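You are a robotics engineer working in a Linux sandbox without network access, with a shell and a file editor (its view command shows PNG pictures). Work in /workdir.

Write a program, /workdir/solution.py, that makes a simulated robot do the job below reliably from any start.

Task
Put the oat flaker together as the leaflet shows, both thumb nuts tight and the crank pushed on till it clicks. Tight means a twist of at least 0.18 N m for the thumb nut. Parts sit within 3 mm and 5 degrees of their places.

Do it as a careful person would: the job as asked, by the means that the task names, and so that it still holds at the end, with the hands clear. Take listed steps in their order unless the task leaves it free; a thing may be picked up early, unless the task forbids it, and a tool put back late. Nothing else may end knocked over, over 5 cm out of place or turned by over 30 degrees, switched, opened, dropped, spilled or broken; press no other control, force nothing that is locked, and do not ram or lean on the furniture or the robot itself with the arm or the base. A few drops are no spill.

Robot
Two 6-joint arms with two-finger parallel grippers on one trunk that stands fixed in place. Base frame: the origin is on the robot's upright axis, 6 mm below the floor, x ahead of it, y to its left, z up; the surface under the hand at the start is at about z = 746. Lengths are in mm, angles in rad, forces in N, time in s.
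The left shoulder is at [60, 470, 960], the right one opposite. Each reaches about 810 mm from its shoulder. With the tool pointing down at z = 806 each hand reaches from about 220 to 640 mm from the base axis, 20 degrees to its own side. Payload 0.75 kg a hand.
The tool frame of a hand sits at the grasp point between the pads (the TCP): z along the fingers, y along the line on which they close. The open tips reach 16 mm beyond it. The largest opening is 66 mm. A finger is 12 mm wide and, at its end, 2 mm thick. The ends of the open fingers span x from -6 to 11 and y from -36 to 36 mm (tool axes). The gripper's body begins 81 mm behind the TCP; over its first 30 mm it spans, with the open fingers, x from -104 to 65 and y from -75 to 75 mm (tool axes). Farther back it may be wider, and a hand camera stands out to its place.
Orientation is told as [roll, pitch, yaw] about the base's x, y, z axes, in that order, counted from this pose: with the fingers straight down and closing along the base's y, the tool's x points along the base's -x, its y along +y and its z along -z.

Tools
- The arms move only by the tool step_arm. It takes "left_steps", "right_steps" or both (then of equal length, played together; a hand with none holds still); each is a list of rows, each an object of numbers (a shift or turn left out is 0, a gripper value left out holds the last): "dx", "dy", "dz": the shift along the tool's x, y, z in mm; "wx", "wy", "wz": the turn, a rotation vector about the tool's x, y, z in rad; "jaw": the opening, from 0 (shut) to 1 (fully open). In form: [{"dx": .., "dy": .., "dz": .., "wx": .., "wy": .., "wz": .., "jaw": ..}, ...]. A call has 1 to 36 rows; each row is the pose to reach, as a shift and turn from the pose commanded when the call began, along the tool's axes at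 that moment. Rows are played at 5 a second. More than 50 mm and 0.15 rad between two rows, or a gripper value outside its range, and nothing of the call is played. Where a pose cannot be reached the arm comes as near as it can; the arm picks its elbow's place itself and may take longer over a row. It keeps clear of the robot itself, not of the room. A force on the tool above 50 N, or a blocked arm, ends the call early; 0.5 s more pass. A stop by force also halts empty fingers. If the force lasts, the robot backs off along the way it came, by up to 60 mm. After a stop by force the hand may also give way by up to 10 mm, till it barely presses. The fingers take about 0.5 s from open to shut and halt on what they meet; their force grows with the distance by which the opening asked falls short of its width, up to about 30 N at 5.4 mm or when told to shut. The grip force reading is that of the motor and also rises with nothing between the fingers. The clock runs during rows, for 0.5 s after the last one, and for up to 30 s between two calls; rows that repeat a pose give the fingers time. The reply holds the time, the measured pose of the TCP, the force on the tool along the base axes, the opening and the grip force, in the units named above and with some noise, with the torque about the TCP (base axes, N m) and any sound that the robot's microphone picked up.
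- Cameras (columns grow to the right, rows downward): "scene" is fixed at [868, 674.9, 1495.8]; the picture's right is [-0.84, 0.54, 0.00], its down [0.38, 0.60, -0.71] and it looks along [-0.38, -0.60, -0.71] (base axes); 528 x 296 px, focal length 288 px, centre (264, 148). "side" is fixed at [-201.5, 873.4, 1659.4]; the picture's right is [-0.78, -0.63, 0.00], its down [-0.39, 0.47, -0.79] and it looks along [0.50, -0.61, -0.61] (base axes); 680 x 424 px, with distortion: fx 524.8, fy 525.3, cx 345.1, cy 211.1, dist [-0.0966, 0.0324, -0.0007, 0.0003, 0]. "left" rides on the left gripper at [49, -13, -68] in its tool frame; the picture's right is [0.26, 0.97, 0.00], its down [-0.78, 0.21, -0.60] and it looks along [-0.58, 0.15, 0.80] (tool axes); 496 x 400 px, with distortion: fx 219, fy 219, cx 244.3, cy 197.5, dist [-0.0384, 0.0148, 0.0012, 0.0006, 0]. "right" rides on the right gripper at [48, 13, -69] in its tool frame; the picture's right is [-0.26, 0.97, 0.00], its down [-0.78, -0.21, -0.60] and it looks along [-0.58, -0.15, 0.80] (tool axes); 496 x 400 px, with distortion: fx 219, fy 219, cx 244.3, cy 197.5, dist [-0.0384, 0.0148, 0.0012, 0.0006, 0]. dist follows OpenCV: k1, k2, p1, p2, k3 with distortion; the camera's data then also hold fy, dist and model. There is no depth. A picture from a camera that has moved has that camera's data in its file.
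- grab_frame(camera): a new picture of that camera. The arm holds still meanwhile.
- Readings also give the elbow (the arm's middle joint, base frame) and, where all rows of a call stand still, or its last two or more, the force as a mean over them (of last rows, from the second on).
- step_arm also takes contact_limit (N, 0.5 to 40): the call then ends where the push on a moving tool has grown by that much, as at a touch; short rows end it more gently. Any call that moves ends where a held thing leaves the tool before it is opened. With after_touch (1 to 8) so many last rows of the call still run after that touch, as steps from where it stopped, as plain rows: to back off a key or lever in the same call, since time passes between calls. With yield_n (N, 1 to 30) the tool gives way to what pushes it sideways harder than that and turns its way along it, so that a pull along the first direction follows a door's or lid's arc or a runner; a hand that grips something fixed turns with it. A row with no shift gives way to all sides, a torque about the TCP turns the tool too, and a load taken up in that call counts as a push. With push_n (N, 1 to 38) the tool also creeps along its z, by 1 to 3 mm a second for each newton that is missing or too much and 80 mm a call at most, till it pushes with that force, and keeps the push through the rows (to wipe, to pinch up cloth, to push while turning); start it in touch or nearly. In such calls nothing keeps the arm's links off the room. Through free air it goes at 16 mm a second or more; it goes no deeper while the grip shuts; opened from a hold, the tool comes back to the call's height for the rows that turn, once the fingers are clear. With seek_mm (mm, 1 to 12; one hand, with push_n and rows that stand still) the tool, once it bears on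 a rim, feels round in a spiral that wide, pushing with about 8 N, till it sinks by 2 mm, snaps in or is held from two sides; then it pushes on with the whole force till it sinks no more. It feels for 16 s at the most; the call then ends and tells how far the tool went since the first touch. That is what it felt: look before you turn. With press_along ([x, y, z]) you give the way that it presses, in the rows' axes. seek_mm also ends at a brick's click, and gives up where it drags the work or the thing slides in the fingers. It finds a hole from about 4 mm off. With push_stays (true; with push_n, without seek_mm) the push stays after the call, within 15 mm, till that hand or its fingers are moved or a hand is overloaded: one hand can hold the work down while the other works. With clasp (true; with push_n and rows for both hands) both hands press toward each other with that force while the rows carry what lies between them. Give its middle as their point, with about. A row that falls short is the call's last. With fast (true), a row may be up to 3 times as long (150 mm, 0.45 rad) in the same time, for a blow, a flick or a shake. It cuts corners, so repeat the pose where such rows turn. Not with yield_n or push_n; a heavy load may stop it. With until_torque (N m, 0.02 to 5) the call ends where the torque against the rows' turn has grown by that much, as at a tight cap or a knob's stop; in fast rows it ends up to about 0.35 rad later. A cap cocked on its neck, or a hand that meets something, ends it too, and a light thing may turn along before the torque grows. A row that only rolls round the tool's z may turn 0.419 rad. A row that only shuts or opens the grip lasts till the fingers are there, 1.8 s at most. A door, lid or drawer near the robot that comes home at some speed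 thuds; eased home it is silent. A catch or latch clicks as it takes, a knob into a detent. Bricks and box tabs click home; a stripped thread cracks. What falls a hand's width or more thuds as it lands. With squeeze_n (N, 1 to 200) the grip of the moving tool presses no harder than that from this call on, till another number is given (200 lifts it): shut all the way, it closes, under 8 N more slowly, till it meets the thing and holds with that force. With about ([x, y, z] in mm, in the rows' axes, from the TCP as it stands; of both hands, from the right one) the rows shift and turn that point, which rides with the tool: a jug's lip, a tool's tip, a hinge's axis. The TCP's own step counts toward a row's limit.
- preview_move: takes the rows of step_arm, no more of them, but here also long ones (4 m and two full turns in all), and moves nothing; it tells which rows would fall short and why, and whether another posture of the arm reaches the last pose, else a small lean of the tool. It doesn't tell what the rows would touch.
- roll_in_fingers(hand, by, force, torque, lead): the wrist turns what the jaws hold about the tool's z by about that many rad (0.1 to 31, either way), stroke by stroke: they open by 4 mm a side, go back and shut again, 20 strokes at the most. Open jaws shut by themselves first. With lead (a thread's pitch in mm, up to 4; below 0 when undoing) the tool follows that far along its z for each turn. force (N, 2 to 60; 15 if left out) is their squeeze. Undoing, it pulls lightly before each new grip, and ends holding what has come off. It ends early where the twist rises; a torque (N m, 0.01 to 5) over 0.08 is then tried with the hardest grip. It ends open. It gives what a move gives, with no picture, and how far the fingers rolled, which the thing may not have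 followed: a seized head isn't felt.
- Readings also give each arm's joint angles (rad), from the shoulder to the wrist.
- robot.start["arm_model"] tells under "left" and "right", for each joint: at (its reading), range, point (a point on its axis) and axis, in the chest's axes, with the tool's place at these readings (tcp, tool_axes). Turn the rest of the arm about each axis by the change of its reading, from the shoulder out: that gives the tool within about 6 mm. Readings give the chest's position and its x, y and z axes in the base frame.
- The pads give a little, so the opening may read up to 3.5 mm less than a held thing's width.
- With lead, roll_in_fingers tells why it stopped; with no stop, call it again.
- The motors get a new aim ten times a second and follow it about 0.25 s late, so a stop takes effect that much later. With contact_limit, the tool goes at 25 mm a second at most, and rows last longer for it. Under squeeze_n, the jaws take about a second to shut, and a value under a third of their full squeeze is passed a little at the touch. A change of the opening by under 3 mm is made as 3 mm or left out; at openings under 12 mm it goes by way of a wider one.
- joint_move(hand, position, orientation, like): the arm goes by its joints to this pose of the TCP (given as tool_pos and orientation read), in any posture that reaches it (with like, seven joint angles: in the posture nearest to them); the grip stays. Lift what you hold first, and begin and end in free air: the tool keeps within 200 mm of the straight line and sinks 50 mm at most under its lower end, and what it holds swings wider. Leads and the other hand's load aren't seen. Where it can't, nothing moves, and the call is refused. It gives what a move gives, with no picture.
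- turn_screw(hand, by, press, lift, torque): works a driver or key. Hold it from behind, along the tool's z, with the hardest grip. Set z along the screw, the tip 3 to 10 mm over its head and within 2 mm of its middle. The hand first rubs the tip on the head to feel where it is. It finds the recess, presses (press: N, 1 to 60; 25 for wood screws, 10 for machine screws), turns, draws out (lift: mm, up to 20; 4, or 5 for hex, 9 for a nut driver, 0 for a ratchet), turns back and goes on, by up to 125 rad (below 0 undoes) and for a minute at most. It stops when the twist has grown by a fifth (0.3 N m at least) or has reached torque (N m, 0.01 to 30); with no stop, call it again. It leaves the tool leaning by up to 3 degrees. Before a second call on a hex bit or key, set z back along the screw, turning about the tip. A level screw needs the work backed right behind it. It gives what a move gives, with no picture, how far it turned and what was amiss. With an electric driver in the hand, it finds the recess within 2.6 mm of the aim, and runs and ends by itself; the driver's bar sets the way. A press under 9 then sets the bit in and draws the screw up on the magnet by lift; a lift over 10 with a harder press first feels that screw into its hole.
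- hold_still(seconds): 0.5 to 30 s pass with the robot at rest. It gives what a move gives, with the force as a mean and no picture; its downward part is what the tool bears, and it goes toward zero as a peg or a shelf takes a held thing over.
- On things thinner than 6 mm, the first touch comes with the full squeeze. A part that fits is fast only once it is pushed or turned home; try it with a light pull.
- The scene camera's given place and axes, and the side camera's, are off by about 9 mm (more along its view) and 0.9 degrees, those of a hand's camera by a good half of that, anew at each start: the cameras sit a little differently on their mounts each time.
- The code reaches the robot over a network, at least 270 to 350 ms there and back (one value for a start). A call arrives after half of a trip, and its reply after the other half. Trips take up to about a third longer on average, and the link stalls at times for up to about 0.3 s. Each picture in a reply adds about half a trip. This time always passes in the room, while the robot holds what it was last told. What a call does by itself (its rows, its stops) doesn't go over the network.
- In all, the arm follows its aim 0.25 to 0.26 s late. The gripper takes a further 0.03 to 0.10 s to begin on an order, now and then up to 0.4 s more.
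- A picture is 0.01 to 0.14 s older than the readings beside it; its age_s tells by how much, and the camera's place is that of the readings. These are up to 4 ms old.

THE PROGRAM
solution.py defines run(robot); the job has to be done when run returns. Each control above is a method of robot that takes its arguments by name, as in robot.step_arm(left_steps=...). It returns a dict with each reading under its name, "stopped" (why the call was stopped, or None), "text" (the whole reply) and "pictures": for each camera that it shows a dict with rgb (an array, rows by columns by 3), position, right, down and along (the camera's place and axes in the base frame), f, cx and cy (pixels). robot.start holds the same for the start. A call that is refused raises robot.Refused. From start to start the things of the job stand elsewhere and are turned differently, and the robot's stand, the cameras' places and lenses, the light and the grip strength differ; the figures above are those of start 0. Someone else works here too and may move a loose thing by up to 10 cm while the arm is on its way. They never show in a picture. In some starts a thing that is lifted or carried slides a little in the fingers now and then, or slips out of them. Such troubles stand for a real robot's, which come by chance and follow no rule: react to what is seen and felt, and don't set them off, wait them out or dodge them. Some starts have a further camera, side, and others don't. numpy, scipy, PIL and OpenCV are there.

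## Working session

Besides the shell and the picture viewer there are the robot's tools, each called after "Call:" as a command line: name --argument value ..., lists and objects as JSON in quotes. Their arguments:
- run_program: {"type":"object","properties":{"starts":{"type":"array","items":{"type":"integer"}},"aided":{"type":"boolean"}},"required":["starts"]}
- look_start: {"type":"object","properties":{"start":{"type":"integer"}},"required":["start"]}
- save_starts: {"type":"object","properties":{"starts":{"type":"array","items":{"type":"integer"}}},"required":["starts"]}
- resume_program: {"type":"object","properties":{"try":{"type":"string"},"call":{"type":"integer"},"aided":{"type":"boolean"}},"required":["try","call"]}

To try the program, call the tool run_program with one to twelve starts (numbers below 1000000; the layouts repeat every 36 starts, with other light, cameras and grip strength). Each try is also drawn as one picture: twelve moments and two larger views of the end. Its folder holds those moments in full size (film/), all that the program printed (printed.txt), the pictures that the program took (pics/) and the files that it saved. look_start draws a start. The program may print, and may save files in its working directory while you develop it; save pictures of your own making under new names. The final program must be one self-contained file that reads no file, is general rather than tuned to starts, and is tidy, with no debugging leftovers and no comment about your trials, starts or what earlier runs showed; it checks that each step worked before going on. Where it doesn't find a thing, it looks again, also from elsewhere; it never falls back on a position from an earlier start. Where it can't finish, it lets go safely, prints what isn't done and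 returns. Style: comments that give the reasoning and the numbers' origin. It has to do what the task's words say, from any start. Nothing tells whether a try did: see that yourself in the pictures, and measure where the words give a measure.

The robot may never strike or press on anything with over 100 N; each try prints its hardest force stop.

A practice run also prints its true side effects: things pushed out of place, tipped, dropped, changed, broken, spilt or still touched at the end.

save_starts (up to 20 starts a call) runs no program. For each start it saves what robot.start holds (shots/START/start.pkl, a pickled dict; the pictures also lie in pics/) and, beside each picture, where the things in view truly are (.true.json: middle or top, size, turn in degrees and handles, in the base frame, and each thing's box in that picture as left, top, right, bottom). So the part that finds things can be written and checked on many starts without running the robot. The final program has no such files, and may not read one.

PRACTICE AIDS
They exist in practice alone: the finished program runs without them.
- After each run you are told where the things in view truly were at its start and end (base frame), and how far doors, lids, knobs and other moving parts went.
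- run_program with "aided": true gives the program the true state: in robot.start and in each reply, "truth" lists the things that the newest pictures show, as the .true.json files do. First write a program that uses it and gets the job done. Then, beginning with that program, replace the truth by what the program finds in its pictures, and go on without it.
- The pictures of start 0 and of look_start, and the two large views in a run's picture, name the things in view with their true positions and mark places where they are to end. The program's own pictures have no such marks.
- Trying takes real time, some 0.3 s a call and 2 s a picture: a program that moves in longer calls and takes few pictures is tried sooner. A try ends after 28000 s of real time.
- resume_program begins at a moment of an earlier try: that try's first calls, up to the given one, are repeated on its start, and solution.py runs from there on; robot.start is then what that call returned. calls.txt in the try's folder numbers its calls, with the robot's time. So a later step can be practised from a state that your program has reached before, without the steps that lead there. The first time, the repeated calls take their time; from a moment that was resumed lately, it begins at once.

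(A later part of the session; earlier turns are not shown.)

```bash
cd /workdir; cat src/l_steps.py src/m_fit.py src/n_nut.py src/o_crank.py src/z_run.py
```

```text
# ---------------------------------------------------------------- the leaflet

GROOVE, RECESS, BLOCK_Z = 6.5, 5.0, 80.0
AXLE_Z, CLAMP_Z = BLOCK_Z + SEAT_FLOOR + SHAFT, BLOCK_Z + BLOCK_HIGH
PLATE_Z = CLAMP_Z + CLAMP_HIGH
NUT_Z = PLATE_Z + PLATE_HIGH
HOPPER_Z = NUT_Z - 15
THREAD = 6.1  # how far above its seat a nut's thread takes; the pitch is 1 mm
END_PLAY = 2.8  # how far a roller can slide either way between the blocks


class Step:
    """A part's seat on the base.  It comes in against `way`, and meets its guide `mouth` before the seat.

    `drop` is how far before the seat it may be let go, where the fingers have no room to go on.
    """

    def __init__(self, kind, seat, mouth, drop=0.0, way=Z):
        self.kind, self.seat, self.mouth, self.drop, self.way = kind, np.array(seat, float), mouth, drop, way
        self.name = kind if KIT[kind][1] == 1 else ("left " if seat[1] > 0 else "right ") + kind
        self.body = None  # the part, once it has come to its guide
        self.done, self.turns = False, 0.0

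    def place(self, scout):
        return scout.base.T @ pose(self.seat * scout.belief.size)

    def poses(self, scout, height=0.0):
        """The poses in which the part is that far from its seat; the crank may point any way."""
        T = self.place(scout) @ pose(height * self.way)
        return turned(T, *((Y, 0) if self.kind == "crank" else SYMMETRY[self.kind]))

    def ends(self, scout):
        """The poses in which the part may be let go, and its straight way out from there."""
        return self.poses(scout, self.drop), scout.base.T[:3, :3] @ self.way * (self.mouth * scout.belief.size + 12)

    def miss(self, scout, T):
        """How far a pose is from the seat: along the way, across it, and by what angle."""
        local, (axis, steps) = inv(self.place(scout)) @ T, SYMMETRY[self.kind]
        if steps == 2:
            angle = min(np.linalg.norm(gap(T, seat)[3:]) for seat in self.poses(scout))
        else:
            axis = Y if self.kind == "crank" else axis
            angle = math.acos(np.clip(axis @ local[:3, :3] @ axis, -1, 1))
        return local[:3, 3] @ self.way, np.linalg.norm(np.cross(local[:3, 3], self.way)), angle

    def near(self, scout, T):
        """Whether a part at T is in its guide, or lies over it."""
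        height, aside, _ = self.miss(scout, T)
        return aside < 30 and -8 < height < self.mouth + 25


def leaflet():
    def pair(kind, z, drop=0.0):
        return [Step(kind, (0, y, z), ROD_TOP - z, drop) for y in (ROD_Y, -ROD_Y)]

    # The two rollers are one step; with the rear one in first, the hand can lean away from it.
    return ([Step("cup", (0, 0, -RECESS), RECESS)] + pair("side", -GROOVE) + pair("block", BLOCK_Z)
            + [Step("short roller", (SEAT_X, 0, AXLE_Z), 10, 2), Step("long roller", (-SEAT_X, 0, AXLE_Z), 10, 2)]
            + pair("clamp", CLAMP_Z, 3) + [Step("plate", (0, 0, PLATE_Z), ROD_TOP - PLATE_Z)] + pair("nut", NUT_Z, THREAD)
            + [Step("hopper", (0, 0, HOPPER_Z), 15), Step("lid", (0, 0, HOPPER_Z + 79), 7),
               Step("crank", (-SEAT_X, -76, AXLE_Z), 15.4 + END_PLAY, END_PLAY, -Y), Step("brush", SOCKET, 21.7)])


# ---------------------------------------------------------------- handling the parts

class Guide:
    """The straight way of a held part into its seat.  Heights count from the seat, along that way.

    The arm is soft, so a part that bears on something just stays behind its aim, at about 0.7 N a mm.
    """

    def __init__(self, fitter, arm, step, seat):
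        self.fitter, self.scout, self.arm, self.step, self.body = fitter, fitter.scout, arm, step, arm.load
        self.seat = shifted(inv(self.scout.base.T) @ seat, -step.drop * step.way)
        self.mouth = step.mouth * arm.belief.size

    def tool(self, height, aside=0 * X, turn=0.0):
        offset = np.r_[height * self.step.way + aside, turn * self.step.way]
        return self.scout.base.T @ nudge(self.seat, offset) @ inv(self.body.T)

    @property
    def reached(self):
        return self.step.miss(self.scout, self.arm.belief.where(self.body))[0]

    def push(self, height):
        self.arm.belief.jolt(self.scout.flaker, (.7, .7, .1, .001, .001, .007))
        self.arm.slide(self.tool(height), 2 if abs(self.reached - height) < 15 else 4, free=False, rest=1)

    def stir(self, rim, depth, reach):
        """Rubs the part lightly over a rim till it sinks.

        The arm is too soft round its waist to drag a part that way against friction.  So the part
        is shaken the stiff way, and while it slides it also drifts across, from -reach to reach.
        """
        arm, way = self.arm, self.step.way
        out = (arm.tool[:3, 3] - SHOULDER[arm.hand]) @ self.scout.base.T[:3, :3]
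        stiff = unit(np.cross(way, np.cross(Z, out)))
        for rows in np.arange(1, 37).reshape(3, 12):
            path = arm.path_through([self.tool(
                rim - depth, reach * ((i / 18 - 1) * np.cross(way, stiff) + .75 * math.sin(i * math.pi / 3) * stiff),
                .008 * reach * math.sin(i * math.pi / 6)) for i in rows])
            if path is None or self.reached < rim - .6 * depth:
                return
            arm.send(arm.aims_for(path)[0])

    def enter(self, rim, *observers):
        """Gets the part past a rim."""
        depth = min(10, rim - self.step.drop + 2)
        for attempt, reach in enumerate((2.5, -2.5, 3.5, -3.5, 2, -4.5, 4.5)):
            self.arm.approach(self.tool(rim + 6), 3)
            self.fitter.check_load(self.arm, *observers)
            self.scout.confirm()
            self.arm.approach(self.tool(rim + 3), 1, across=self.step.way)
            self.push(rim - 5)
            first = rim - self.reached  #DEV
            self.stir(rim, 5, reach)
            second = rim - self.reached  #DEV
            self.push(rim - depth)
            LOG('ENTRY', self.step.name, attempt, 'depth %.1f/%.1f/%.1f of %.1f' % (first, second, rim - self.reached, depth))
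            if self.reached < rim - .45 * depth:
                return
        raise Trouble(f"the {self.step.name} doesn't find its way in")

    def lower(self, height):
        """Goes down the guide in stages; a part that cocks and jams on the way is eased and shaken."""
        for reach in (1.5, -2, 2.5, 0):
            stages = np.linspace(self.reached, height, 2 + int(abs(self.reached - height) / 25))
            for stage in stages[1:]:
                if self.reached > stage + 1:
                    self.push(stage)
                if self.reached > stage + 4:
                    break
            else:
                return
            LOG('JAM', self.step.name, self.reached, stage)
            jam = self.reached
            self.push(jam + 1)
            self.fitter.check_load(self.arm)
            if reach and self.reached > height + 4:
                self.stir(self.reached, 6, reach)
        # from a little way up it may still settle by its own weight
        if self.reached > height + 25:
            raise Trouble(f"the {self.step.name} jams on its way down")


class Fitter:
    """Takes parts up, sets them down and fits them."""

    def __init__(self, scout):
        self.scout, self.belief, self.room, self.arms = scout, scout.belief, scout.room, scout.arms
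        self.taken_from = None

    def opening_for(self, arm, tool, body, width, spares):
        """The opening that leaves most room on both faces of the fingers, on their way to or from `tool`."""
        way = [withdrawn(tool, back) for back in (0, 10, 25)]
        gaps = [min(spare / 2, self.room.clearance(arm.hand, way, min(66, width + spare), but=[body], alone=True).min())
                for spare in spares]
        return min(66, width + spares[np.argmax(gaps)])

    def take(self, leg):
        arm, body, scout = self.arms[leg.hand], leg.body, self.scout
        wanted = inv(body.T) @ leg.tool
        self.arms[OTHER[leg.hand]].park()
        arm.opening = self.opening_for(arm, leg.tool, body, leg.width, (7, 10, 14, 18, 24, 30))
        arm.travel(withdrawn(leg.tool, 55))
        for back in (22, 0):
            scout.review(arm, scout.glance(arm))
            scout.confirm()
            arm.approach(withdrawn(body.T @ wanted, back), 2 + back / 10)
        arm.grip(0)
        if not -4.5 < arm.width - leg.width < 6:
            self.belief.loosen(body, (4, 4, 2, .05, .05, .1))
            raise Trouble(f"the fingers closed to {arm.width:.0f} mm on the {body.kind}")
        # the fingers square the part up to themselves, but leave it as it was within their plane
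        offset = gap(inv(body.T @ wanted) @ arm.tool, np.eye(4)) * [1, 0, 1, 0, 1, 0]
        self.taken_from, arm.hold = body.T, arm.width
        body.T, body.hand = inv(leg.grip @ nudge(np.eye(4), offset)), arm.hand
        self.belief.open(body, (1, .8, 1, .03, .04, .04))
        arm.slide(shifted(arm.tool, leg.lift), 7, free=False)
        self.check_load(arm)
        return arm

    def check_load(self, arm, *observers):
        """Measures how the part sits in the fingers, in which it may have slid."""
        body, seen = arm.load, []
        self.belief.loosen(body, (1, .2, 1, .01, .03, .01))
        for viewer in (arm,) + observers:
            pic = self.scout.glance(viewer)
            for extra in (None, (4, 4, 4, .15, .15, .15), (10, 10, 10, .3, .3, .3))[:3 if viewer is arm else 1]:
                seen.append(self.scout.refresh(viewer, pic, body, extra))
                if seen[-1]:
                    break
        if any(seen):
            return
        LOG('UNSEEN', body.kind, seen)
        if arm.width < .3 * arm.hold:
            arm.lose()
        if False in seen:
            raise Trouble(f"the {body.kind} doesn't sit in the fingers as it should")

    def let_go(self, arm):
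        body = arm.load
        opening = self.opening_for(arm, arm.tool, body, arm.width + 2, (4, 7, 10, 14))
        self.belief.release(body, (1, 1, 2, .03, .03, .03))
        arm.grip(opening)
        arm.withdraw()

    def set_down(self, arm, spot=None):
        """Stands the part that is held on the spot or, if the grip doesn't allow that, on any free one."""
        body, planner = arm.load, Planner(self.scout, arm.load)
        T = planner.best_pose([] if spot is None else [planner.stop_at(spot)])
        T = planner.best_pose(planner.spots()) if T is None else T
        T = self.taken_from if T is None else T
        self.arms[OTHER[arm.hand]].park()
        arm.travel(shifted(T, 35 * Z) @ inv(body.T))
        with contextlib.suppress(Trouble):
            self.check_load(arm)
        if arm.load:
            arm.approach(shifted(T, 5 * Z) @ inv(body.T), 2)
            arm.slide(shifted(T, -2 * Z) @ inv(body.T), 3, free=False)
            self.let_go(arm)
            self.scout.review(arm, self.scout.glance(arm))

    def offer(self, arm, step, seat):
        """Brings the part before its guide."""
        guide = Guide(self, arm, step, seat)
        self.arms[OTHER[arm.hand]].park()
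        arm.travel(guide.tool(guide.mouth + 12))
        step.body = arm.load
        return guide

    def insert(self, guide):
        """Lines the part up with both cameras, and takes it down to its seat."""
        arm, step, other = guide.arm, guide.step, self.arms[OTHER[guide.arm.hand]]
        self.scout.watch(other, arm.load)
        guide.enter(guide.mouth, other)
        other.park()
        if step.kind == "side":
            guide.lower(GROOVE + 6)
            guide.enter(GROOVE)
        guide.lower(step.drop)
        LOG('SEAT', step.name, 'height %.1f' % guide.reached)

    def verify(self, arm, step, height=0.0):
        """Checks that the part which was let go has come down to that height, from three sides if need be."""
        scout, body, astray, votes = self.scout, step.body, [], []
        left_at, seats = body.T, step.poses(scout, height)
        seats = sorted(seats, key=lambda T: np.linalg.norm(gap(T, left_at)[3:]))[:24 if step.kind == "crank" else 1]
        for viewer in (arm, self.arms[OTHER[arm.hand]], arm):
            if votes:
                self.arms[OTHER[viewer.hand]].park()
                scout.watch(viewer, body)
            pic = scout.glance(viewer)
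            scout.confirm()
            for T in seats + [left_at]:
                self.belief.rest_on(body, T, scout.base, (2, 2, 4, .04, .15 if step.kind == "crank" else .04, .07))
                votes.append(scout.refresh(viewer, pic, body))
                above, aside, angle = step.miss(scout, body.T)
                if votes[-1] or len(seats) < 2: LOG('VERIFY', step.name, votes[-1], 'up %.1f aside %.1f angle %.1f' % (above - height, aside, angle / DEG))  #DEV
                # a part that has missed its guide rests on a rim, at least 4 mm up or 5 degrees askew
                if votes[-1] and above < height + 3.2 and aside < 5 and angle < 4.5 * DEG:
                    return self.settle(body, seats[0] if T is left_at else T)
                astray += [body.T] * bool(votes[-1])
        if not astray and False not in votes and step.miss(scout, left_at)[0] < step.drop + 4:
            return self.settle(body, seats[0])  # it was felt to go home, and no picture says otherwise
        step.body, body.fitted = None, False
        if astray:
            self.belief.rest_on(body, astray[-1], scout.base, (2, 2, 2, .04, .04, .04))
        else:
            scout.forget(body)
        raise Trouble(f"the {step.name} is not in its seat")

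    def settle(self, body, T):
        self.belief.rest_on(body, T, self.scout.base, (.6, .6, 3, .01, .01, .01))
        body.fitted = True

    def clear(self, arm, step):
        """Gets a hand empty and away from the work, whatever has gone wrong."""
        if arm.load:
            T = self.belief.where(arm.load)
            if step.near(self.scout, T):
                out = max(0, step.mouth + 12 - step.miss(self.scout, T)[0]) * self.scout.base.T[:3, :3] @ step.way
                arm.slide(shifted(arm.tool, out), 4, free=False)
            step.body = None
            # rollers and the brush are only safe in their holders
            self.set_down(arm, self.taken_from if step.kind in ("long roller", "short roller", "brush") else None)
            return
        if arm.opening < max(arm.width - 2, 1):
            arm.grip(arm.width + 10)
        if arm.gaps([arm.joints])[0] < 15:
            arm.withdraw()


# ---------------------------------------------------------------- the thumb nuts

class Spanner:
    """Runs a nut down its rod and tightens it, in strokes about the rod.

    Mostly the rod is too far off for an upright hand, so the hand leans and swings round it.
    The pads slip on the nut at about twice the twist asked for, so they can't strip the thread.
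    """

    TIGHT = .18  # N m

    def __init__(self, fitter, step):
        self.fitter, self.scout, self.belief, self.step, self.body = fitter, fitter.scout, fitter.belief, step, step.body
        sweeps = [(self.sweep(arm, tilt), tilt, arm) for arm in fitter.arms.values() for tilt in np.arange(0, 61, 7.5) * DEG]
        self.axes, self.tilt, self.arm = max(sweeps, key=lambda s: len(s[0]) * (1 - s[1] / 3))
        if len(self.axes) < 5:
            raise NoWay(f"no hand can turn the {step.name}")
        self.width, self.friction, self.twists = 25 * self.belief.size, [], []
        self.at = self.middle = len(self.axes) // 2

    @property
    def height(self):
        return max(0.0, THREAD - self.step.turns)

    def tools(self, axes, sink=0.0):
        head = carry(self.step.place(self.scout), (self.height + 12 * self.belief.size - sink) * Z)
        return np.array([pose(head - R @ PAD, R) for R in axes])

    def sweep(self, arm, tilt):
        """The tool's axes, 10 degrees apart, along the longest clockwise stroke with that lean."""
        heading = arm.heading(self.body.T[:3, 3])
        axes = np.array([leaning(heading - a * DEG, tilt) for a in range(-140, 141, 10)])
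        tools, middle = self.tools(axes), len(axes) // 2
        fine = (strain(arm.hand, tools) < 2.2) & np.isfinite(strain(arm.hand, withdrawn(tools[middle], 55)))
        # where the wrist is nearly straight, or a joint at the end of its range, the arm would have to flip over
        fine &= np.abs(np.gradient(joints_for(arm.hand, tools), axis=0)).max(1) < .4
        if fine.any():
            fine[fine] = arm.room.clearance(arm.hand, tools[fine], 40, but=[self.body, self.scout.base], alone=True) > 1
        first, last = middle - np.argmin(np.r_[fine[middle::-1], 0]), middle + np.argmin(np.r_[fine[middle:], 0])
        return axes[first + 1:last]

    def swing(self, to, opening, sink=0.0):
        """Sets the fingers and swings the hand; gives the torque on it about the rod, as the last joint feels it."""
        arm, marks = self.arm, np.linspace(self.at, to, abs(to - self.at) + 1).round().astype(int)
        path = arm.path_through(self.tools(self.axes[marks], sink))
        if path is None:
            raise NoWay(f"the {arm.hand} arm can't swing round the {self.step.name}")
        wait, arm.opening, self.at = 2 * (opening != arm.opening), opening, to
        reply = arm.follow(path, 20, free=bool(opening), rest=1, wait=wait)
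        if not opening and abs(arm.width - self.width) > 5:
            raise Trouble(f"the fingers have lost the {self.step.name}")
        return -(reply[arm.hand + "_moment"] @ arm.tool[:3, 2]) / math.cos(self.tilt)

    def stroke(self, first, last):
        """Swings back with open fingers, which tells the wrist's own friction, and turns the nut."""
        self.friction.append(-self.swing(first, self.width + 12))
        if len(self.twists) % 4 == 0 or self.twists[-1] > self.TIGHT:
            self.scout.glance(self.arm)
            self.arm.approach(self.tools(self.axes)[first], 2)
        # a light push helps the thread to take
        self.twists.append(self.swing(last, 0, 2 if self.height > 3 else .3) - np.mean(self.friction))
        self.step.turns += (last - first) / 36
        self.belief.jolt(self.scout.flaker, (.5, .5, .05, .0005, .0005, .006))
        LOG('STROKE', 'turns %.2f twist %.2f friction %.2f' % (self.step.turns, self.twists[-1], self.friction[-1]))

    @property
    def tight(self):
        """A single twist is read to about 0.07 N m, so it takes several; more still before the thread is used up."""
        count = 3 if self.step.turns > THREAD + .3 else 7
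        last = self.twists[-count:]
        return len(last) == count and np.mean(last) > self.TIGHT + .03 and min(last) > .1

    def run(self):
        """Says whether the nut was felt to be tight."""
        arm, last = self.arm, len(self.axes) - 1
        self.fitter.arms[OTHER[arm.hand]].park()
        arm.opening = self.width + 12
        arm.travel(withdrawn(self.tools(self.axes)[self.middle], 30))
        self.scout.glance(arm)
        self.scout.confirm()
        arm.slide(self.tools(self.axes)[self.middle], 6)
        while not self.tight and (self.step.turns < THREAD + 2 or len(self.twists) < 6):
            # pads that slip a long way roll off the nut, so near the end the strokes are short
            if self.step.turns + last / 36 > THREAD - .3 or max(self.twists[-2:], default=0) > self.TIGHT + .05:
                self.stroke(self.middle - 2, self.middle + 2)
            else:
                self.stroke(0, last)
        arm.grip(self.width + 12)
        self.swing(self.middle, arm.opening)
        arm.withdraw()
        return self.tight


# ---------------------------------------------------------------- the crank

class Press:
    """Pushes the crank on till it clicks.

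    That takes more than the loose base stands, so the shut left fingers hold against the shaft's
    other end.  They also keep the roller at the right end of its play, which leaves the fingers
    on the hub room beside the top plate.
    """

    YIELD = 1 / np.array([60, 265, 227, 78, 150, 10.4])  # rad for each N m: how far a blocked joint's aim must lead
    LEAD = 3.0  # N, by which the left hand pushes harder: the roller slides at 2 and the base at about 12

    def __init__(self, guide):
        self.guide, self.scout, self.arm, self.other = guide, guide.scout, guide.arm, guide.scout.arms["left"]
        self.stands = {}

    @property
    def axis(self):
        return self.scout.base.T[:3, 1]

    def bracing(self, R, back):
        """The left tool's pose with the upper edge of its tips that far from the shaft's end, when that is flush."""
        return pose(self.scout.on_base((-SEAT_X, ROD_Y + 9, AXLE_Z)) + back * self.axis - R @ TIP_NEAR, R)

    def brace(self):
        other, yaw = self.other, yaw_of(self.scout.base.T)
        axes = np.array([leaning(yaw - turn * DEG, tilt * DEG) for turn in (90, 75, 60, 45) for tilt in (55, 65, 75, 85)])
        near, far = (np.array([self.bracing(R, back) for R in axes]) for back in (5, 25))
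        costs = np.maximum(strain("left", near), strain("left", far)) + 2 * axes[:, :, 2] @ self.axis
        costs[other.room.clearance("left", near, 0, but=self.scout.of_kind("long roller"), cap=3) < 1.5] = np.inf
        if costs.min() == np.inf:
            raise NoWay("the left hand can't reach the shaft's end")
        R, other.opening = axes[costs.argmin()], 0.0
        other.travel(self.bracing(R, 25))
        self.scout.glance(other)
        self.scout.confirm()
        other.approach(self.bracing(R, 9), 1.5, across=self.axis)
        other.slide(self.bracing(R, -2), 2, free=False, rest=1)
        self.stands[other] = shifted(other.tool, -self.axis)
        self.squeeze([1, 1])
        LOG('BRACE', gap(other.tool, self.bracing(R, 0))[:3], R[:, 2])

    def squeeze(self, forces):
        """Presses along the shaft with one force for each row.  The aims lead in the joints, as the arms yield there."""
        moves = {}
        for arm, T in self.stands.items():
            q = joints_for(arm.hand, T)
            rest, per_newton = arm.aims_for([q])[0][0], self.YIELD * (self.axis @ jacobian(arm.hand, q)[:3]) / 1000
            moves[arm] = [rest + per_newton * (force if arm is self.arm else -force - self.LEAD) for force in forces]
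        list(moves)[-1].play(moves, fast=True)

    @property
    def clicked(self):
        return "snap" in self.arm.heard or "click" in self.arm.heard

    def run(self):
        guide, arm = self.guide, self.arm
        self.brace()
        arm.heard = ""
        guide.enter(guide.mouth)
        guide.push(END_PLAY + 1)
        for force in range(5, 36, 3):
            if not self.clicked:
                self.stands[arm] = pose(arm.tool[:3, 3] + 1.5 * self.axis, guide.tool(0)[:3, :3])
                with contextlib.suppress(Stopped):
                    self.squeeze([force / 2, force, force, force / 2, 1])
                LOG('PRESS', force, guide.reached, arm.width)
        self.other.slide(shifted(self.other.tool, 25 * self.axis), 6, free=False)
        self.other.park()
        self.scout.belief.jolt(self.scout.flaker, (2, 2, .1, .001, .001, .02))
        guide.fitter.check_load(arm)
        if not self.clicked:
            guide.push(END_PLAY + 12)  # a light pull, in case the click wasn't heard
            LOG('PULL', guide.reached)
            if guide.reached > END_PLAY + 2:
                raise Trouble("the crank doesn't click")
        # back to the middle of the roller's play
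        for beyond in np.arange(0, 12, 1.5):
            if guide.reached > .4:
                guide.push(-beyond)
        LOG('SEAT', 'crank', 'height %.1f' % guide.reached)


# ---------------------------------------------------------------- the job

class Job:
    ATTEMPTS = 9  # for each step; a part may have to be set down and taken anew up to three times

    def __init__(self, robot):
        self.belief = Belief()
        self.room = Room(self.belief)
        self.arms = {hand: Arm(robot, self.belief, self.room, hand) for hand in HANDS}
        self.scout = Scout(self.belief, self.room, self.arms)
        self.fitter, self.steps, self.doubts = Fitter(self.scout), leaflet(), []
        self.arms["left"].note(robot.start)
        for hand, arm in self.arms.items():
            arm.aim = self.belief.q[hand].copy()

    def prepare(self):
        for hand, arm in self.arms.items():
            arm.jump(joints_for(hand, PARKED[hand]))
        self.scout.find_base()
        for hand in ("right", "left"):
            self.arms[OTHER[hand]].park()
            self.scout.calibrate(self.arms[hand])
            self.scout.survey(hand, [kind for kind in KIT if KIT[kind][0] == hand])

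    def fetch(self, step):
        """Takes a part of the step's kind one leg on: to its seat, or to a spot from which it can be taken better."""
        scout, fitter = self.scout, self.fitter
        bodies = [body for body in scout.loose if body.kind == step.kind]
        bodies = [body for body in bodies if step.near(scout, body.T)] or bodies
        legs = [Planner(scout, body).first_leg(step) for body in bodies]
        if not any(legs):
            raise NoWay(f"no grip takes a {step.kind} to its place" if legs else f"no {step.kind} is to be seen")
        leg = min(filter(None, legs), key=lambda leg: leg.cost)
        arm = fitter.take(leg)
        planner = Planner(scout, leg.body)
        seat = planner.best_pose([planner.seat(step)] * (leg.spot is None))
        if seat is None:
            fitter.set_down(arm, leg.spot)
            return arm
        guide = fitter.offer(arm, step, seat)
        if step.kind == "crank":
            Press(guide).run()
        else:
            fitter.insert(guide)
        fitter.let_go(arm)
        return arm

    def attempt(self, step):
        scout, fitter = self.scout, self.fitter
        arm = min(self.arms.values(), key=lambda a: np.linalg.norm(gap(a.tool, scout.base.T)[:3]))
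        if scout.strayed:
            self.arms[OTHER[arm.hand]].park()
            scout.find_flaker(arm)
        if scout.lost_at is not None or not step.body and not any(body.kind == step.kind for body in scout.loose):
            scout.find_again()
        if not step.body:
            arm = self.fetch(step)
        if step.body and step.kind == "nut":
            fitter.verify(arm, step, max(0, THREAD - step.turns))
            spanner = Spanner(fitter, step)
            tight, arm = spanner.run(), spanner.arm
            LOG('TWIST', tight, step.turns, spanner.arm.hand, spanner.tilt / DEG, len(spanner.axes))
            self.doubts += [f"the {step.name} wasn't felt to get tight"] * (not tight)
        if step.body:
            fitter.verify(arm, step)
            step.done = True

    def recover(self, step):
        """Gets both hands empty and clear, the idle one first, and notes a part that has fallen."""
        for arm in sorted(self.arms.values(), key=lambda a: bool(a.load)):
            for _ in range(3):
                with contextlib.suppress(Trouble):
                    self.fitter.clear(arm, step)
                    break
            # what fell over its guide may have dropped in, so that is looked for there first
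            if arm.dropped and arm.dropped is not step.body:
                self.scout.forget(arm.dropped)
            arm.dropped = None
        step.turns *= bool(step.body)

    def work(self):
        """Each part goes on top of the last, so the work ends at a step that can't be done."""
        for step in self.steps:
            for _ in range(self.ATTEMPTS):
                try:
                    if not step.done and not any(arm.load for arm in self.arms.values()):
                        self.attempt(step)
                except Trouble as trouble:
                    LOG('TROUBLE', trouble)
                    self.recover(step)
            if not step.done:
                return

    def finish(self):
        for arm in self.arms.values():
            with contextlib.suppress(Trouble):
                arm.park()
        undone = [step.name for step in self.steps if not step.done]
        print("Not fitted: " + ", ".join(undone) if undone else "The oat flaker is together", *self.doubts, sep="; ")


def run(robot):
    job = Job(robot)
    try:
        job.prepare()
        job.work()
    except Trouble as trouble:
        print(trouble)
    job.finish()
```

```bash
cd /workdir; cat dev/hooks.py; cat dev/mk.sh dev/tr.sh dev/lg.sh dev/ed.py; cat dev/bases.txt; ls runs | tail -20
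```

```text
# ======== development hooks (not part of the final program)
import pickle as _pk, time as _tm, traceback as _tb, sys as _sys, io as _io, os as _os
np.set_printoptions(precision=2,suppress=True,linewidth=200)
_NS=globals(); _S=dict(n=0,pics=0,t=0,job=None,log=None,shots=[],cpu=_tm.process_time())
def LOG(*a):
    if _S['log'] is None: _S['log']=open('log.txt','w')
    _S['log'].write('%4d %6.1f '%(_S['n'],_S['t'])+' '.join(('%.2f'%x if isinstance(x,float) else str(x)) for x in a)+'\n'); _S['log'].flush()
class _P(_pk.Pickler):
    def persistent_id(s,o):
        if isinstance(o,type) and _NS.get(o.__name__) is o: return ('c',o.__name__)
        if isinstance(o,Shape):
            for k,v in SHAPES.items():
                if v is o: return ('s',k)
        if isinstance(o,_Spy) or type(o).__name__ in('Robot','Fake'): return ('r',0)
class _U(_pk.Unpickler):
    def persistent_load(s,p): return _NS[p[1]] if p[0]=='c' else SHAPES[p[1]] if p[0]=='s' else _S.get('robot')
def _dumps(o): f=_io.BytesIO(); _P(f).dump(o); return f.getvalue()
def _loads(b): return _U(_io.BytesIO(b)).load()
class _Spy:
    def __init__(s,r): s._r=r; s.start=r.start; s.Refused=r.Refused
    def __getattr__(s,name):
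        def call(**k):
            try: r=getattr(s._r,name)(**k)
            except s.Refused as e: LOG('REFUSED',name,e); raise
            finally: _S['n']+=1
            _S['t']=r.get('time_s',_S['t']); _S['last']=r if name!='grab_frame' else _S.get('last')
            if name=='grab_frame': _S['raw']=r['pictures'][k['camera']]; _S['truth']=r.get('truth')
            odd=[l for l in r.get('text','').split('\n') if l and not l.startswith(('time_s','left_','right_','chest','stops so far','left joints allow','right joints allow'))]
            if odd and name!='grab_frame': LOG('TEXT',name,' | '.join(odd))
            return r
        return call
def _wrap(cls,name,before=None,after=None):
    f=getattr(cls,name)
    def g(*a,**k):
        if before: before(*a,**k)
        r=f(*a,**k)
        if after: after(r,*a,**k)
        return r
    setattr(cls,name,g)
def _looked(pic,arm):
    pic.n=_S['pics']; _S['pics']+=1; LOG('PIC',pic.n,arm.hand)
    for t in _S.get('truth') or []:
        if _S.get('kind') and t['name'].endswith(_S['kind']): LOG('  TRUTH',t['name'],t['centre'],'yaw',t.get('yaw'),'tilt',t.get('tilt'),t.get('foot_top_z'))
    _os.makedirs('shots',exist_ok=True); _pk.dump(dict(raw=_S['raw'],hand=arm.hand,job=_dumps(_S['job']),n=_S['n']),open('shots/%03d.pkl'%pic.n,'wb'))
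_wrap(Arm,'look',after=_looked)
def _matched(m,B,h,pic,body,*a,**k):
    if m.share>0 and (body.hand or m.seen>.3):
        C=B.camera(h); d=gap(C@m.T,B.where(body))
        LOG('  match',body.kind+('*' if body.hand else ''),'share %.2f len %d seen %.2f sur %.1f'%(m.share,m.length,m.seen,m.surprise),d[:3],d[3:]/DEG)
_wrap(Belief,'match',after=_matched)
_wrap(Sighting,'__init__',after=lambda r,s,kind,T,spread,views,*a: len(views)>1 and s.merit>.4 and LOG('  sighting',kind,'%.2f w%.1f p%.2f'%(s.merit,s.weight,s.paint),np.round(s.T[:3,3])))
_wrap(Scout,'forget',before=lambda s,b: LOG('FORGET',b.kind))
_wrap(Fitter,'take',before=lambda s,l: LOG('TAKE',l.body.kind,l.hand,'cost %.1f tilt %.0f w %.1f'%(l.cost,math.acos(-l.tool[2,2])/DEG,l.width),'spot',None if l.spot is None else np.round(l.spot[:3,3])))
_wrap(Fitter,'check_load',after=lambda r,s,arm,*o: LOG('  load',gap(arm.load.T,np.eye(4))[:3],'doubt',s.belief.doubt(arm.load)*[1,1,1,57,57,57]))
_wrap(Arm,'grip',after=lambda r,arm,*a,**k: LOG('  grip',arm.hand,'%.1f -> %.1f'%(arm.opening,arm.width)))
_wrap(Job,'attempt',before=lambda job,step: _check('attempt '+step.name))
_wrap(Job,'attempt',before=lambda job,step: _S.update(kind=step.kind))
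def _followed(r,arm,path,speed,*a,**k):
    d=gap(arm.tool,tool_at(arm.hand,path[-1])); LOG('  move',arm.hand,'v%d'%np.max(speed),'to',np.round(arm.tool[:3,3],1),'err',np.round(d[:3],1),np.round(d[3:]/DEG,1),'w %.1f'%arm.width,'F',_S['last'][arm.hand+'_ft_force'])
    if arm.sure: open('joints.txt','a').write(repr((arm.hand,arm.aim.tolist(),arm.belief.q[arm.hand].tolist(),list(_S['last'][arm.hand+'_ft_force'])+list(_S['last'][arm.hand+'_moment']),arm.load and arm.load.kind))+'\n')
_wrap(Arm,'follow',after=_followed)
def _report(job):
    B=job.belief; LOG('size',B.size)
    for h in HANDS: LOG(h,'zero',B['zero',h]*1e3,'give',B['give',h]*1e3,'seat',B['seat',h]*[1,1,1,1e3,1e3,1e3],'learnt',np.round(job.arms[h].learnt.ravel()*1e3))
    for b in B.bodies: T=B.where(b); LOG('BODY',b.kind,np.round(carry(T,b.shape.middle*B.size),1),'yaw %.0f tilt %.1f'%(yaw_of(T)/DEG,math.acos(min(1,T[2,2]))/DEG),'fitted' if b.fitted else '')
def _check(name): _os.makedirs('cp',exist_ok=True); _pk.dump(dict(job=_dumps(_S['job']),n=_S['n']),open('cp/%04d.pkl'%_S['n'],'wb')); LOG('CHECKPOINT',name,'cpu %.0f'%(_tm.process_time()-_S['cpu']))
_wrap(Job,'__init__',before=lambda job,robot: _S.update(job=job))
_wrap(Job,'prepare',after=lambda r,job: (_report(job),_check('prepared')))
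def _upgrade(job):
    for a in job.arms.values():
        for k,v in dict(hold=0.,dropped=None,heard='').items(): a.__dict__.setdefault(k,v)
    job.scout.__dict__.setdefault('strayed',False); job.fitter.__dict__.setdefault('taken_from',None); job.__dict__.setdefault('doubts',[])
    new={s.name:s for s in leaflet()}
    for s in job.steps: s.__dict__.update({k:v for k,v in new[s.name].__dict__.items() if k not in('body','done','turns') or k not in s.__dict__})
_wrap(Scout,'track_flaker',after=lambda r,s,*a: r and LOG('SLID',s.base.T[:3,3],yaw_of(s.base.T)/DEG))
_wrap(Scout,'find_flaker',before=lambda s,*a: LOG('STRAYED'))
def _guard(cls,name):
    f=getattr(cls,name)
    def g(*a,**k):
        try: return f(*a,**k)
        except Trouble: raise
        except Exception as e: LOG('BUG Error',_tb.format_exc()[-900:]); raise Trouble('bug')
    setattr(cls,name,g)
_guard(Job,'attempt'); _guard(Fitter,'clear')
_run=run
def run(robot):
    _S['robot']=spy=_Spy(robot)
    try:
        if 'RESUME' in _NS:
            cp=_pk.load(open(RESUME,'rb')); _S['n']=cp['n']; _S['job']=job=_loads(cp['job']); _S['last']=robot.start; _upgrade(job); job.arms['left'].note(robot.start); resumed(job)
        else: _run(spy)
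    except Exception: LOG(_tb.format_exc()); print(_tb.format_exc()[-700:])
    finally:
        if _S['job']: _report(_S['job']); _check('end')
def _nearest(arm,q):
    R=arm.room; B=arm.belief; T=tool_at(arm.hand,q)[None]; o=max(arm.width,arm.opening); out=[]
    for b,th in zip([b.kind for b in B.bodies if not b.hand]+['furniture','deck'],R.things()):
        out.append((R.beside(T,o,[th],30)[0],'hand-'+b))
        if arm.load: out.append((apart(arm.load.shape,T@arm.load.T,B.size,*th,30)[0],'load-'+b))
    return '%.1f %s (all %.1f) at %s'%(*min(out),arm.gaps([q])[0],np.round(T[0,:3,3]))
_route=Arm.route
def _route2(arm,T):
    seen=[]; g=arm.gaps
    def gaps(path,cap=20): r=g(path,cap); seen.append((path,r)); return r
    arm.gaps=gaps
    try: return _route(arm,T)
    except NoWay:
        del arm.gaps
        for path,r in seen: LOG('   NOROUTE',len(path),_nearest(arm,path[int(np.argmin(r))]) if np.isfinite(path).all() else 'nan')
        LOG('   NOROUTE q',arm.joints,joints_for(arm.hand,T)); raise
    finally: arm.__dict__.pop('gaps',None)
Arm.route=_route2
_slide=Arm.slide
def _slide2(arm,T,*a,**k):
    try: return _slide(arm,T,*a,**k)
    except NoWay: LOG('   NOLINE',arm.joints,joints_for(arm.hand,T),gap(T,arm.tool)); raise
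Arm.slide=_slide2
#!/bin/bash
# usage: mk.sh [extra.py ...]  -> solution.py with dev hooks
cd /workdir; cat src/*.py dev/hooks.py "$@" > solution.py; python -m py_compile solution.py
#!/bin/bash
# tr.sh RUN...: only what went wrong (retries, jams, troubles), repeats folded
for r in "$@"; do echo "== $r"; grep -E "ENTRY [a-z ]* [1-9] depth|TROUBLE|FORGET|TEXT|NOLINE|JAM|UNSEEN|SLID|STRAYED|TWIST False|PULL|REFUSED|Error|VERIFY.*(False|None)" /workdir/runs/$r/log.txt | grep -v "heard: snap" | sed -E 's/^ *([0-9]+) +[0-9.]+ +/\1 /; s/ +/ /g; s/\[ /[/g; s/(NOLINE).*/\1/; s/(VERIFY.*(False|None)).*/\1/; s/; the commanded pose.*//; s/TEXT step_arm //; s/TROUBLE /!/; s/ depth .*\// /; s/ of [0-9.]*$//' | awk '{n=$1; $1=""; if(seen[$0]++<2) printf "%s%s; ",n,substr($0,1,110)}END{print ""}' | cut -c1-${W:-900}; done
#!/bin/bash
# lg.sh RUN...: one line for each step
for r in "$@"; do echo "== $r"; grep "ENTRY\|SEAT\|VERIFY\|TROUBLE\|FORGET\|TEXT\|NOLINE\|NOROUTE q\|JAM\|UNSEEN\|SLID\|STRAYED\|TWIST\|PULL\|REFUSED\|Error" ${LOGDIR:-/workdir/runs}/$r/log.txt | sed -E 's/^ *([0-9]+) +[0-9.]+ /\1 /; s/^[0-9]+ ENTRY [a-z ]* ([0-9]+) depth (.*) of .*/e\1:\2/; s/^[0-9]+ SEAT .* height /h/; s/ +/ /g; s/\[ /[/g; s/VERIFY //' | awk '/^[eh]-?[0-9]/{printf "%s ",$0; next}{print}' | cut -c1-230; done
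def sub(f,a,b,n=1):
    f='/workdir/src/'+f if '/' not in f else f
    s=open(f).read(); assert s.count(a)>=1,(f,a); open(f,'w').write(s.replace(a,b,n))
def between(f,a,b,new):
    """replace from the start of a up to the start of b (None: the end)"""
    f='/workdir/src/'+f if '/' not in f else f
    s=open(f).read(); i=s.index(a); j=len(s) if b is None else s.index(b,i); open(f,'w').write(s[:i]+new+s[j:])
0 28172 565 8 [144. 201.] 6 dL 684 dR 696 z 746.0
1 29768 524 14 [150. 205.] 8 dL 651 dR 671 z 733.0
2 22932 432 -133 [197. 141.] -9 dL 708 dR 502 z 739.0
3 28256 499 -112 [147. 199.] 1 dL 729 dR 567 z 730.0
4 29976 484 -147 [210. 150.] -7 dL 749 dR 533 z 734.0
5 30800 483 -40 [206. 155.] -3 dL 662 dR 603 z 743.0
6 25672 556 -113 [193. 139.] -3 dL 765 dR 612 z 747.0
7 31112 480 14 [156. 207.] 4 dL 620 dR 641 z 737.0
8 30600 531 25 [147. 217.] 10 dL 648 dR 683 z 745.0
9 29632 501 -15 [152. 204.] 6 dL 655 dR 634 z 744.0
10 27012 484 6 [144. 192.] 14 dL 629 dR 637 z 733.0
11 28000 484 36 [144. 205.] 9 dL 606 dR 660 z 749.0
12 30136 495 50 [152. 216.] 9 dL 605 dR 678 z 748.0
13 29860 457 -43 [206. 150.] -3 dL 649 dR 583 z 731.0
14 26024 399 -117 [198. 144.] -2 dL 678 dR 489 z 730.0
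15 28580 478 -73 [237. 145.] -3 dL 685 dR 576 z 748.0
16 28296 514 -67 [202. 144.] 0 dL 703 dR 607 z 748.0
17 31708 483 41 [155. 217.] 10 dL 603 dR 664 z 733.0
18 32864 493 -18 [222. 155.] -1 dL 652 dR 626 z 748.0
19 28520 497 -17 [151. 196.] 15 dL 654 dR 630 z 735.0
20 28060 480 61 [151. 205.] 12 dL 586 dR 677 z 737.0
21 26756 568 13 [145. 196.] 7 dL 684 dR 701 z 733.0
22 31360 448 -182 [217. 151.] -13 dL 759 dR 483 z 737.0
23 26448 471 -64 [141. 191.] 4 dL 673 dR 578 z 731.0
24 30084 448 -150 [212. 153.] -4 dL 731 dR 503 z 731.0
25 20440 558 -99 [138. 198.] 2 dL 756 dR 621 z 749.0
26 30876 496 -83 [203. 156.] -4 dL 705 dR 583 z 731.0
27 33164 453 -145 [232. 155.] -8 dL 730 dR 510 z 735.0
28 29288 479 10 [150. 211.] 2 dL 622 dR 637 z 737.0
29 32856 433 -124 [256. 153.] -6 dL 701 dR 508 z 733.0
30 29204 531 15 [152. 201.] 7 dL 655 dR 676 z 736.0
31 31128 484 -148 [207. 154.] -10 dL 749 dR 532 z 737.0
32 28484 432 -190 [206. 146.] -11 dL 758 dR 465 z 745.0
33 23988 457 0 [137. 189.] 12 dL 615 dR 616 z 742.0
34 27020 487 8 [144. 196.] 5 dL 629 dR 641 z 735.0
35 28836 486 -43 [148. 198.] 0 dL 667 dR 603 z 735.0
023_start7
024_start7
025_start7
026_start7
027_start7
028_start7
029_start7
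030_start7
031_start0
031_start10
031_start14
031_start2
031_start20
031_start21
031_start22
031_start25
031_start3
031_start32
031_start6
031_start8
```

```bash
cd /workdir; for r in 030_start7 031_start2 031_start8 031_start10 031_start20 031_start21 031_start22 031_start25 031_start32; do echo "== $r $(grep -m1 ' size' runs/$r/log.txt | awk '{print $4}')"; grep -E "STROKE|TWIST" runs/$r/log.txt | awk '/STROKE/{printf "%s:%s(%s) ", $5, $7,$9; next}{print $0}' | sed 's/0\././g' | cut -c1-900; done
```

```text
== 030_start7 0.98
6.01:.31(.10) 6.12:.38(.11) 6.23:.46(.05) 6.34:.36(.09) 6.46:.39(.03)  530 1489.9 TWIST True 6.46 right 22.50 13
== 031_start2 0.95
.78:-.01(.13) 1.56:.02(.10) 2.33:.00(.15) 3.11:.03(.10) 3.89:.02(.13) 4.67:-.00(.18) 5.44:-.01(.15) 5.56:-.03(.14) 5.67:.03(.14) 5.78:.02(.13) 5.89:-.03(.12) 6.00:.04(.12) 6.11:-.01(.14) 6.22:.05(.11) 6.33:.01(.20) 6.44:.03(.14) 6.56:.02(.11) 6.67:.02(.15) 6.78:-.01(.10) 6.89:-.00(.13) 7.00:-.01(.12) 7.11:.01(.11) 7.22:.03(.15) 7.33:.19(.11) 7.44:.24(.13) 7.56:.27(.02)  503 1268.5 TWIST True 7.56 right .00 29
.78:-.05(.16) 1.56:-.03(.16) 2.33:-.03(.14) 3.11:-.01(.18) 3.89:-.02(.12) 4.67:-.03(.17) 5.44:-.03(.14) 5.56:-.03(.12) 5.67:.03(.14) 5.78:.02(.10) 5.89:-.01(.10) 6.00:.06(.12) 6.11:.02(.09) 6.22:.03(.10) 6.33:.04(.13) 6.44:.02(.07) 6.56:-.03(.11) 6.67:.00(.12) 6.78:.01(.10) 6.89:.05(.12) 7.00:-.05(.16) 7.11:.01(.07) 7.22:.03(.07) 7.33:.27(.15) 7.44:.39(.12) 7.56:.40(.09)  643 1687.2 TWIST True 7.56 right .00 29
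== 031_start8 0.94
.33:-.02(.13) .67:-.12(.11) 1.00:.04(.09) 1.33:-.13(.08) 1.67:.01(.10) 2.00:-.24(.10) 2.33:-.13(.13) 2.67:-.05(.12) 3.00:.16(.10) 3.33:-.06(.13) 3.67:-.06(.14) 4.00:-.03(.11) 4.33:-.19(.14) 4.67:-.10(.12) 5.00:-.14(.06) 5.33:.13(.14) 5.67:.77(.11) 5.78:.63(.10) 5.89:.52(.13) 6.00:.57(.07) 6.11:.31(.10) 6.22:.47(.07)  541 1334.3 TWIST True 6.22 left 22.50 13
== 031_start10 0.93
.44:.04(.12) .89:-.03(.11) 1.33:.09(.08) 1.78:.02(.12) 2.22:.03(.14) 2.67:-.05(.12) 3.11:.03(.12) 3.56:-.05(.11) 4.00:.04(.16) 4.44:-.07(.13) 4.89:.01(.09) 5.33:.04(.14) 5.78:-.00(.17) 5.89:.10(.10) 6.00:.37(.10) 6.11:.41(.07) 6.22:.43(.08) 6.33:.49(.12) 6.44:.48(.14)  448 1168.5 TWIST True 6.44 left 7.50 17
== 031_start20 0.98
.78:-.05(.16) 1.56:.03(.08) 2.33:.02(.11) 3.11:.02(.11) 3.89:.00(.08) 4.67:.01(.11) 5.44:.03(.09) 5.56:.03(.12) 5.67:.02(.13) 5.78:.03(.09) 5.89:.01(.13) 6.00:.01(.13) 6.11:.07(.11) 6.22:-.01(.11) 6.33:.03(.12) 6.44:.08(.11) 6.56:.08(.10) 6.67:.37(.13) 6.78:.20(.10) 6.89:.16(.12)  480 1218.7 TWIST True 6.89 left .00 29
.28:-.28(.11) .56:-.09(.09) .83:-.03(.07) 1.11:-.01(.13) 1.39:-.01(.13) 1.67:-.09(.12) 1.94:-.10(.13) 2.22:.04(.11) 2.50:.02(.09) 2.78:-.02(.04) 3.06:-.05(.09) 3.33:-.00(.07) 3.61:-.11(.12) 3.89:.03(.13) 4.17:-.12(.09) 4.44:-.09(.06) 4.72:.10(.10) 5.00:-.04(.12) 5.28:-.05(.09) 5.56:-.13(.13) 5.67:-.18(.10) 5.78:-.02(.09) 5.89:-.19(.09) 6.00:-.16(.01) 6.11:-.09(.04) 6.22:-.07(.07) 6.33:-.10(.07) 6.44:-.16(.08) 6.56:.13(.04) 6.67:.30(.12) 6.78:.37(.05)  596 1588.8 TWIST True 6.78 left 37.50 11
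== 031_start21 0.93
.28:.11(.09) .56:-.01(.16) .83:.12(.12) 1.11:.00(.12) 1.39:-.08(.09) 1.67:.05(.11) 1.94:-.10(.11) 2.22:-.09(.13) 2.50:-.10(.12) 2.78:-.06(.10) 3.06:.03(.06) 3.33:.03(.05) 3.61:-.21(.14) 3.89:-.18(.13) 4.17:-.25(.10) 4.44:-.21(.14) 4.72:-.13(.13) 5.00:-.10(.12) 5.28:-.25(.06) 5.56:-.11(.13) 5.67:-.19(.09) 5.78:-.21(.10) 5.89:-.22(.08) 6.00:-.18(.07) 6.11:-.19(.04) 6.22:-.19(.11) 6.33:-.15(.11) 6.44:-.27(.07) 6.56:-.21(.08) 6.67:.09(.06) 6.78:-.32(.07) 6.89:-.25(.08) 7.00:.05(.08) 7.11:.05(.09) 7.22:.10(.06) 7.33:.36(.10) 7.44:.41(.08) 7.56:.34(.09)  542 1421.8 TWIST True 7.56 left 37.50 11
.22:.01(.07) .44:.02(.07) .67:.03(.09) .89:-.06(.12) 1.11:-.05(.09) 1.33:-.11(-.01) 1.56:-.06(.08) 1.78:-.04(.07) 2.00:-.07(.09) 2.22:-.15(.09) 2.44:-.10(.11) 2.67:-.11(.08) 2.89:.00(.06) 3.11:-.08(.09) 3.33:-.01(.08) 3.56:.02(.07) 3.78:-.09(.05) 4.00:-.09(.07) 4.22:-.17(.06) 4.44:.00(.14) 4.67:-.20(.04) 4.89:.03(.11) 5.11:-.21(.12) 5.33:-.14(.08) 5.56:.00(.06) 5.78:-.14(.00) 5.89:-.09(.05) 6.00:-.15(.06) 6.11:-.09(.12) 6.22:-.26(.05) 6.33:-.05(.02) 6.44:-.19(.09) 6.56:-.24(.10) 6.67:-.09(.06) 6.78:-.09(.08) 6.89:-.23(.08) 7.00:-.13(.09) 7.11:-.09(.06) 7.22:.22(.04) 7.33:.28(.17) 7.44:.27(.10)  683 1853.7 TWIST True 7.44 right 37.50 9
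== 031_start22 0.99
.78:.06(.11) 1.56:.02(.11) 2.33:.01(.10) 3.11:.06(.14) 3.89:.04(.10) 4.67:.04(.14) 5.44:.04(.09) 5.56:.04(.11) 5.67:.06(.13) 5.78:.01(.13) 5.89:.06(.13) 6.00:.12(.11) 6.11:.21(.11) 6.22:.33(.13) 6.33:.40(.06) 6.44:.37(.10)  533 1349.4 TWIST True 6.44 right .00 29
.78:-.06(.14) 1.56:.00(.14) 2.33:-.04(.15) 3.11:-.00(.15) 3.89:-.04(.15) 4.67:.04(.14) 5.44:-.01(.19) 5.56:-.05(.12) 5.67:.02(.09) 5.78:.02(.07) 5.89:.05(.11) 6.00:-.04(.09) 6.11:.28(.15) 6.22:.44(.13) 6.33:.43(.10) 6.44:.35(.09)  640 167.4 TWIST True 6.44 right .00 29
== 031_start25 0.97
.22:-.16(.09) .44:-.03(.09) .67:.03(.07) .89:.05(.09) 1.11:.07(.07) 1.33:.04(.04) 1.56:-.02(.08) 1.78:.20(.04) 2.00:.06(.05) 2.22:-.03(.08) 2.44:-.11(.06) 2.67:.03(.13) 2.89:-.03(.09) 3.11:-.04(.09) 3.33:-.04(.11) 3.56:-.02(.07) 3.78:-.08(.09) 4.00:.10(.10) 4.22:-.19(.10) 4.44:-.06(.09) 4.67:.29(.10) 4.78:-.11(.06) 4.89:-.13(.06) 5.11:.60(.04) 5.22:.37(.05) 5.33:.31(-.04) 5.44:.38(.11) 5.56:.40(.12) 5.67:.54(.11) 5.78:.48(.08)  544 1373.8 TWIST True 5.78 right 37.50 9
.39:.09(.10) .78:.11(.09) 1.17:.07(.15) 1.56:.09(.13) 1.94:.03(.14) 2.33:-.00(.10) 2.72:.05(.11) 3.11:.15(.08) 3.50:.01(.13) 3.89:.09(.13) 4.28:.01(.12) 4.67:.02(.11) 5.06:.58(.14) 5.17:.49(.10) 5.28:.56(.10) 5.39:.39(.10) 5.50:.45(.09) 5.61:.37(.09) 5.72:.30(.11)  659 1698.6 TWIST True 5.72 right 15.00 15
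== 031_start32 0.96
.78:.03(.06) 1.56:.04(.09) 2.33:.06(.08) 3.11:.07(.09) 3.89:.03(.10) 4.67:.02(.11) 5.44:.26(.07) 5.56:.09(.11) 5.67:.14(.08) 5.78:.05(.08) 5.89:.16(.12) 6.00:.00(.06) 6.11:.14(.08) 6.22:.14(.09) 6.33:.13(.09) 6.44:.11(.09) 6.56:.11(.09) 6.67:.20(.08) 6.78:.15(.09) 6.89:.17(.09) 7.00:.16(.11) 7.11:.18(.08) 7.22:.15(.11) 7.33:.20(.06) 7.44:.18(.14) 7.56:.21(.11) 7.67:.23(.09) 7.78:.18(.08) 7.89:.15(.08) 8.00:.19(.13) 8.11:.20(.13)  523 1342.0 TWIST False 8.11 right .00 29
.78:-.05(.17) 1.56:.02(.05) 2.33:.01(.10) 3.11:.01(.08) 3.89:.03(.12) 4.67:.01(.10) 5.44:.36(.11) 5.56:.36(.05) 5.67:.32(.13) 5.78:.31(.06) 5.89:.28(.12) 6.00:.28(.11) 6.11:.33(.13)  625 1659.7 TWIST True 6.11 right .00 29
```

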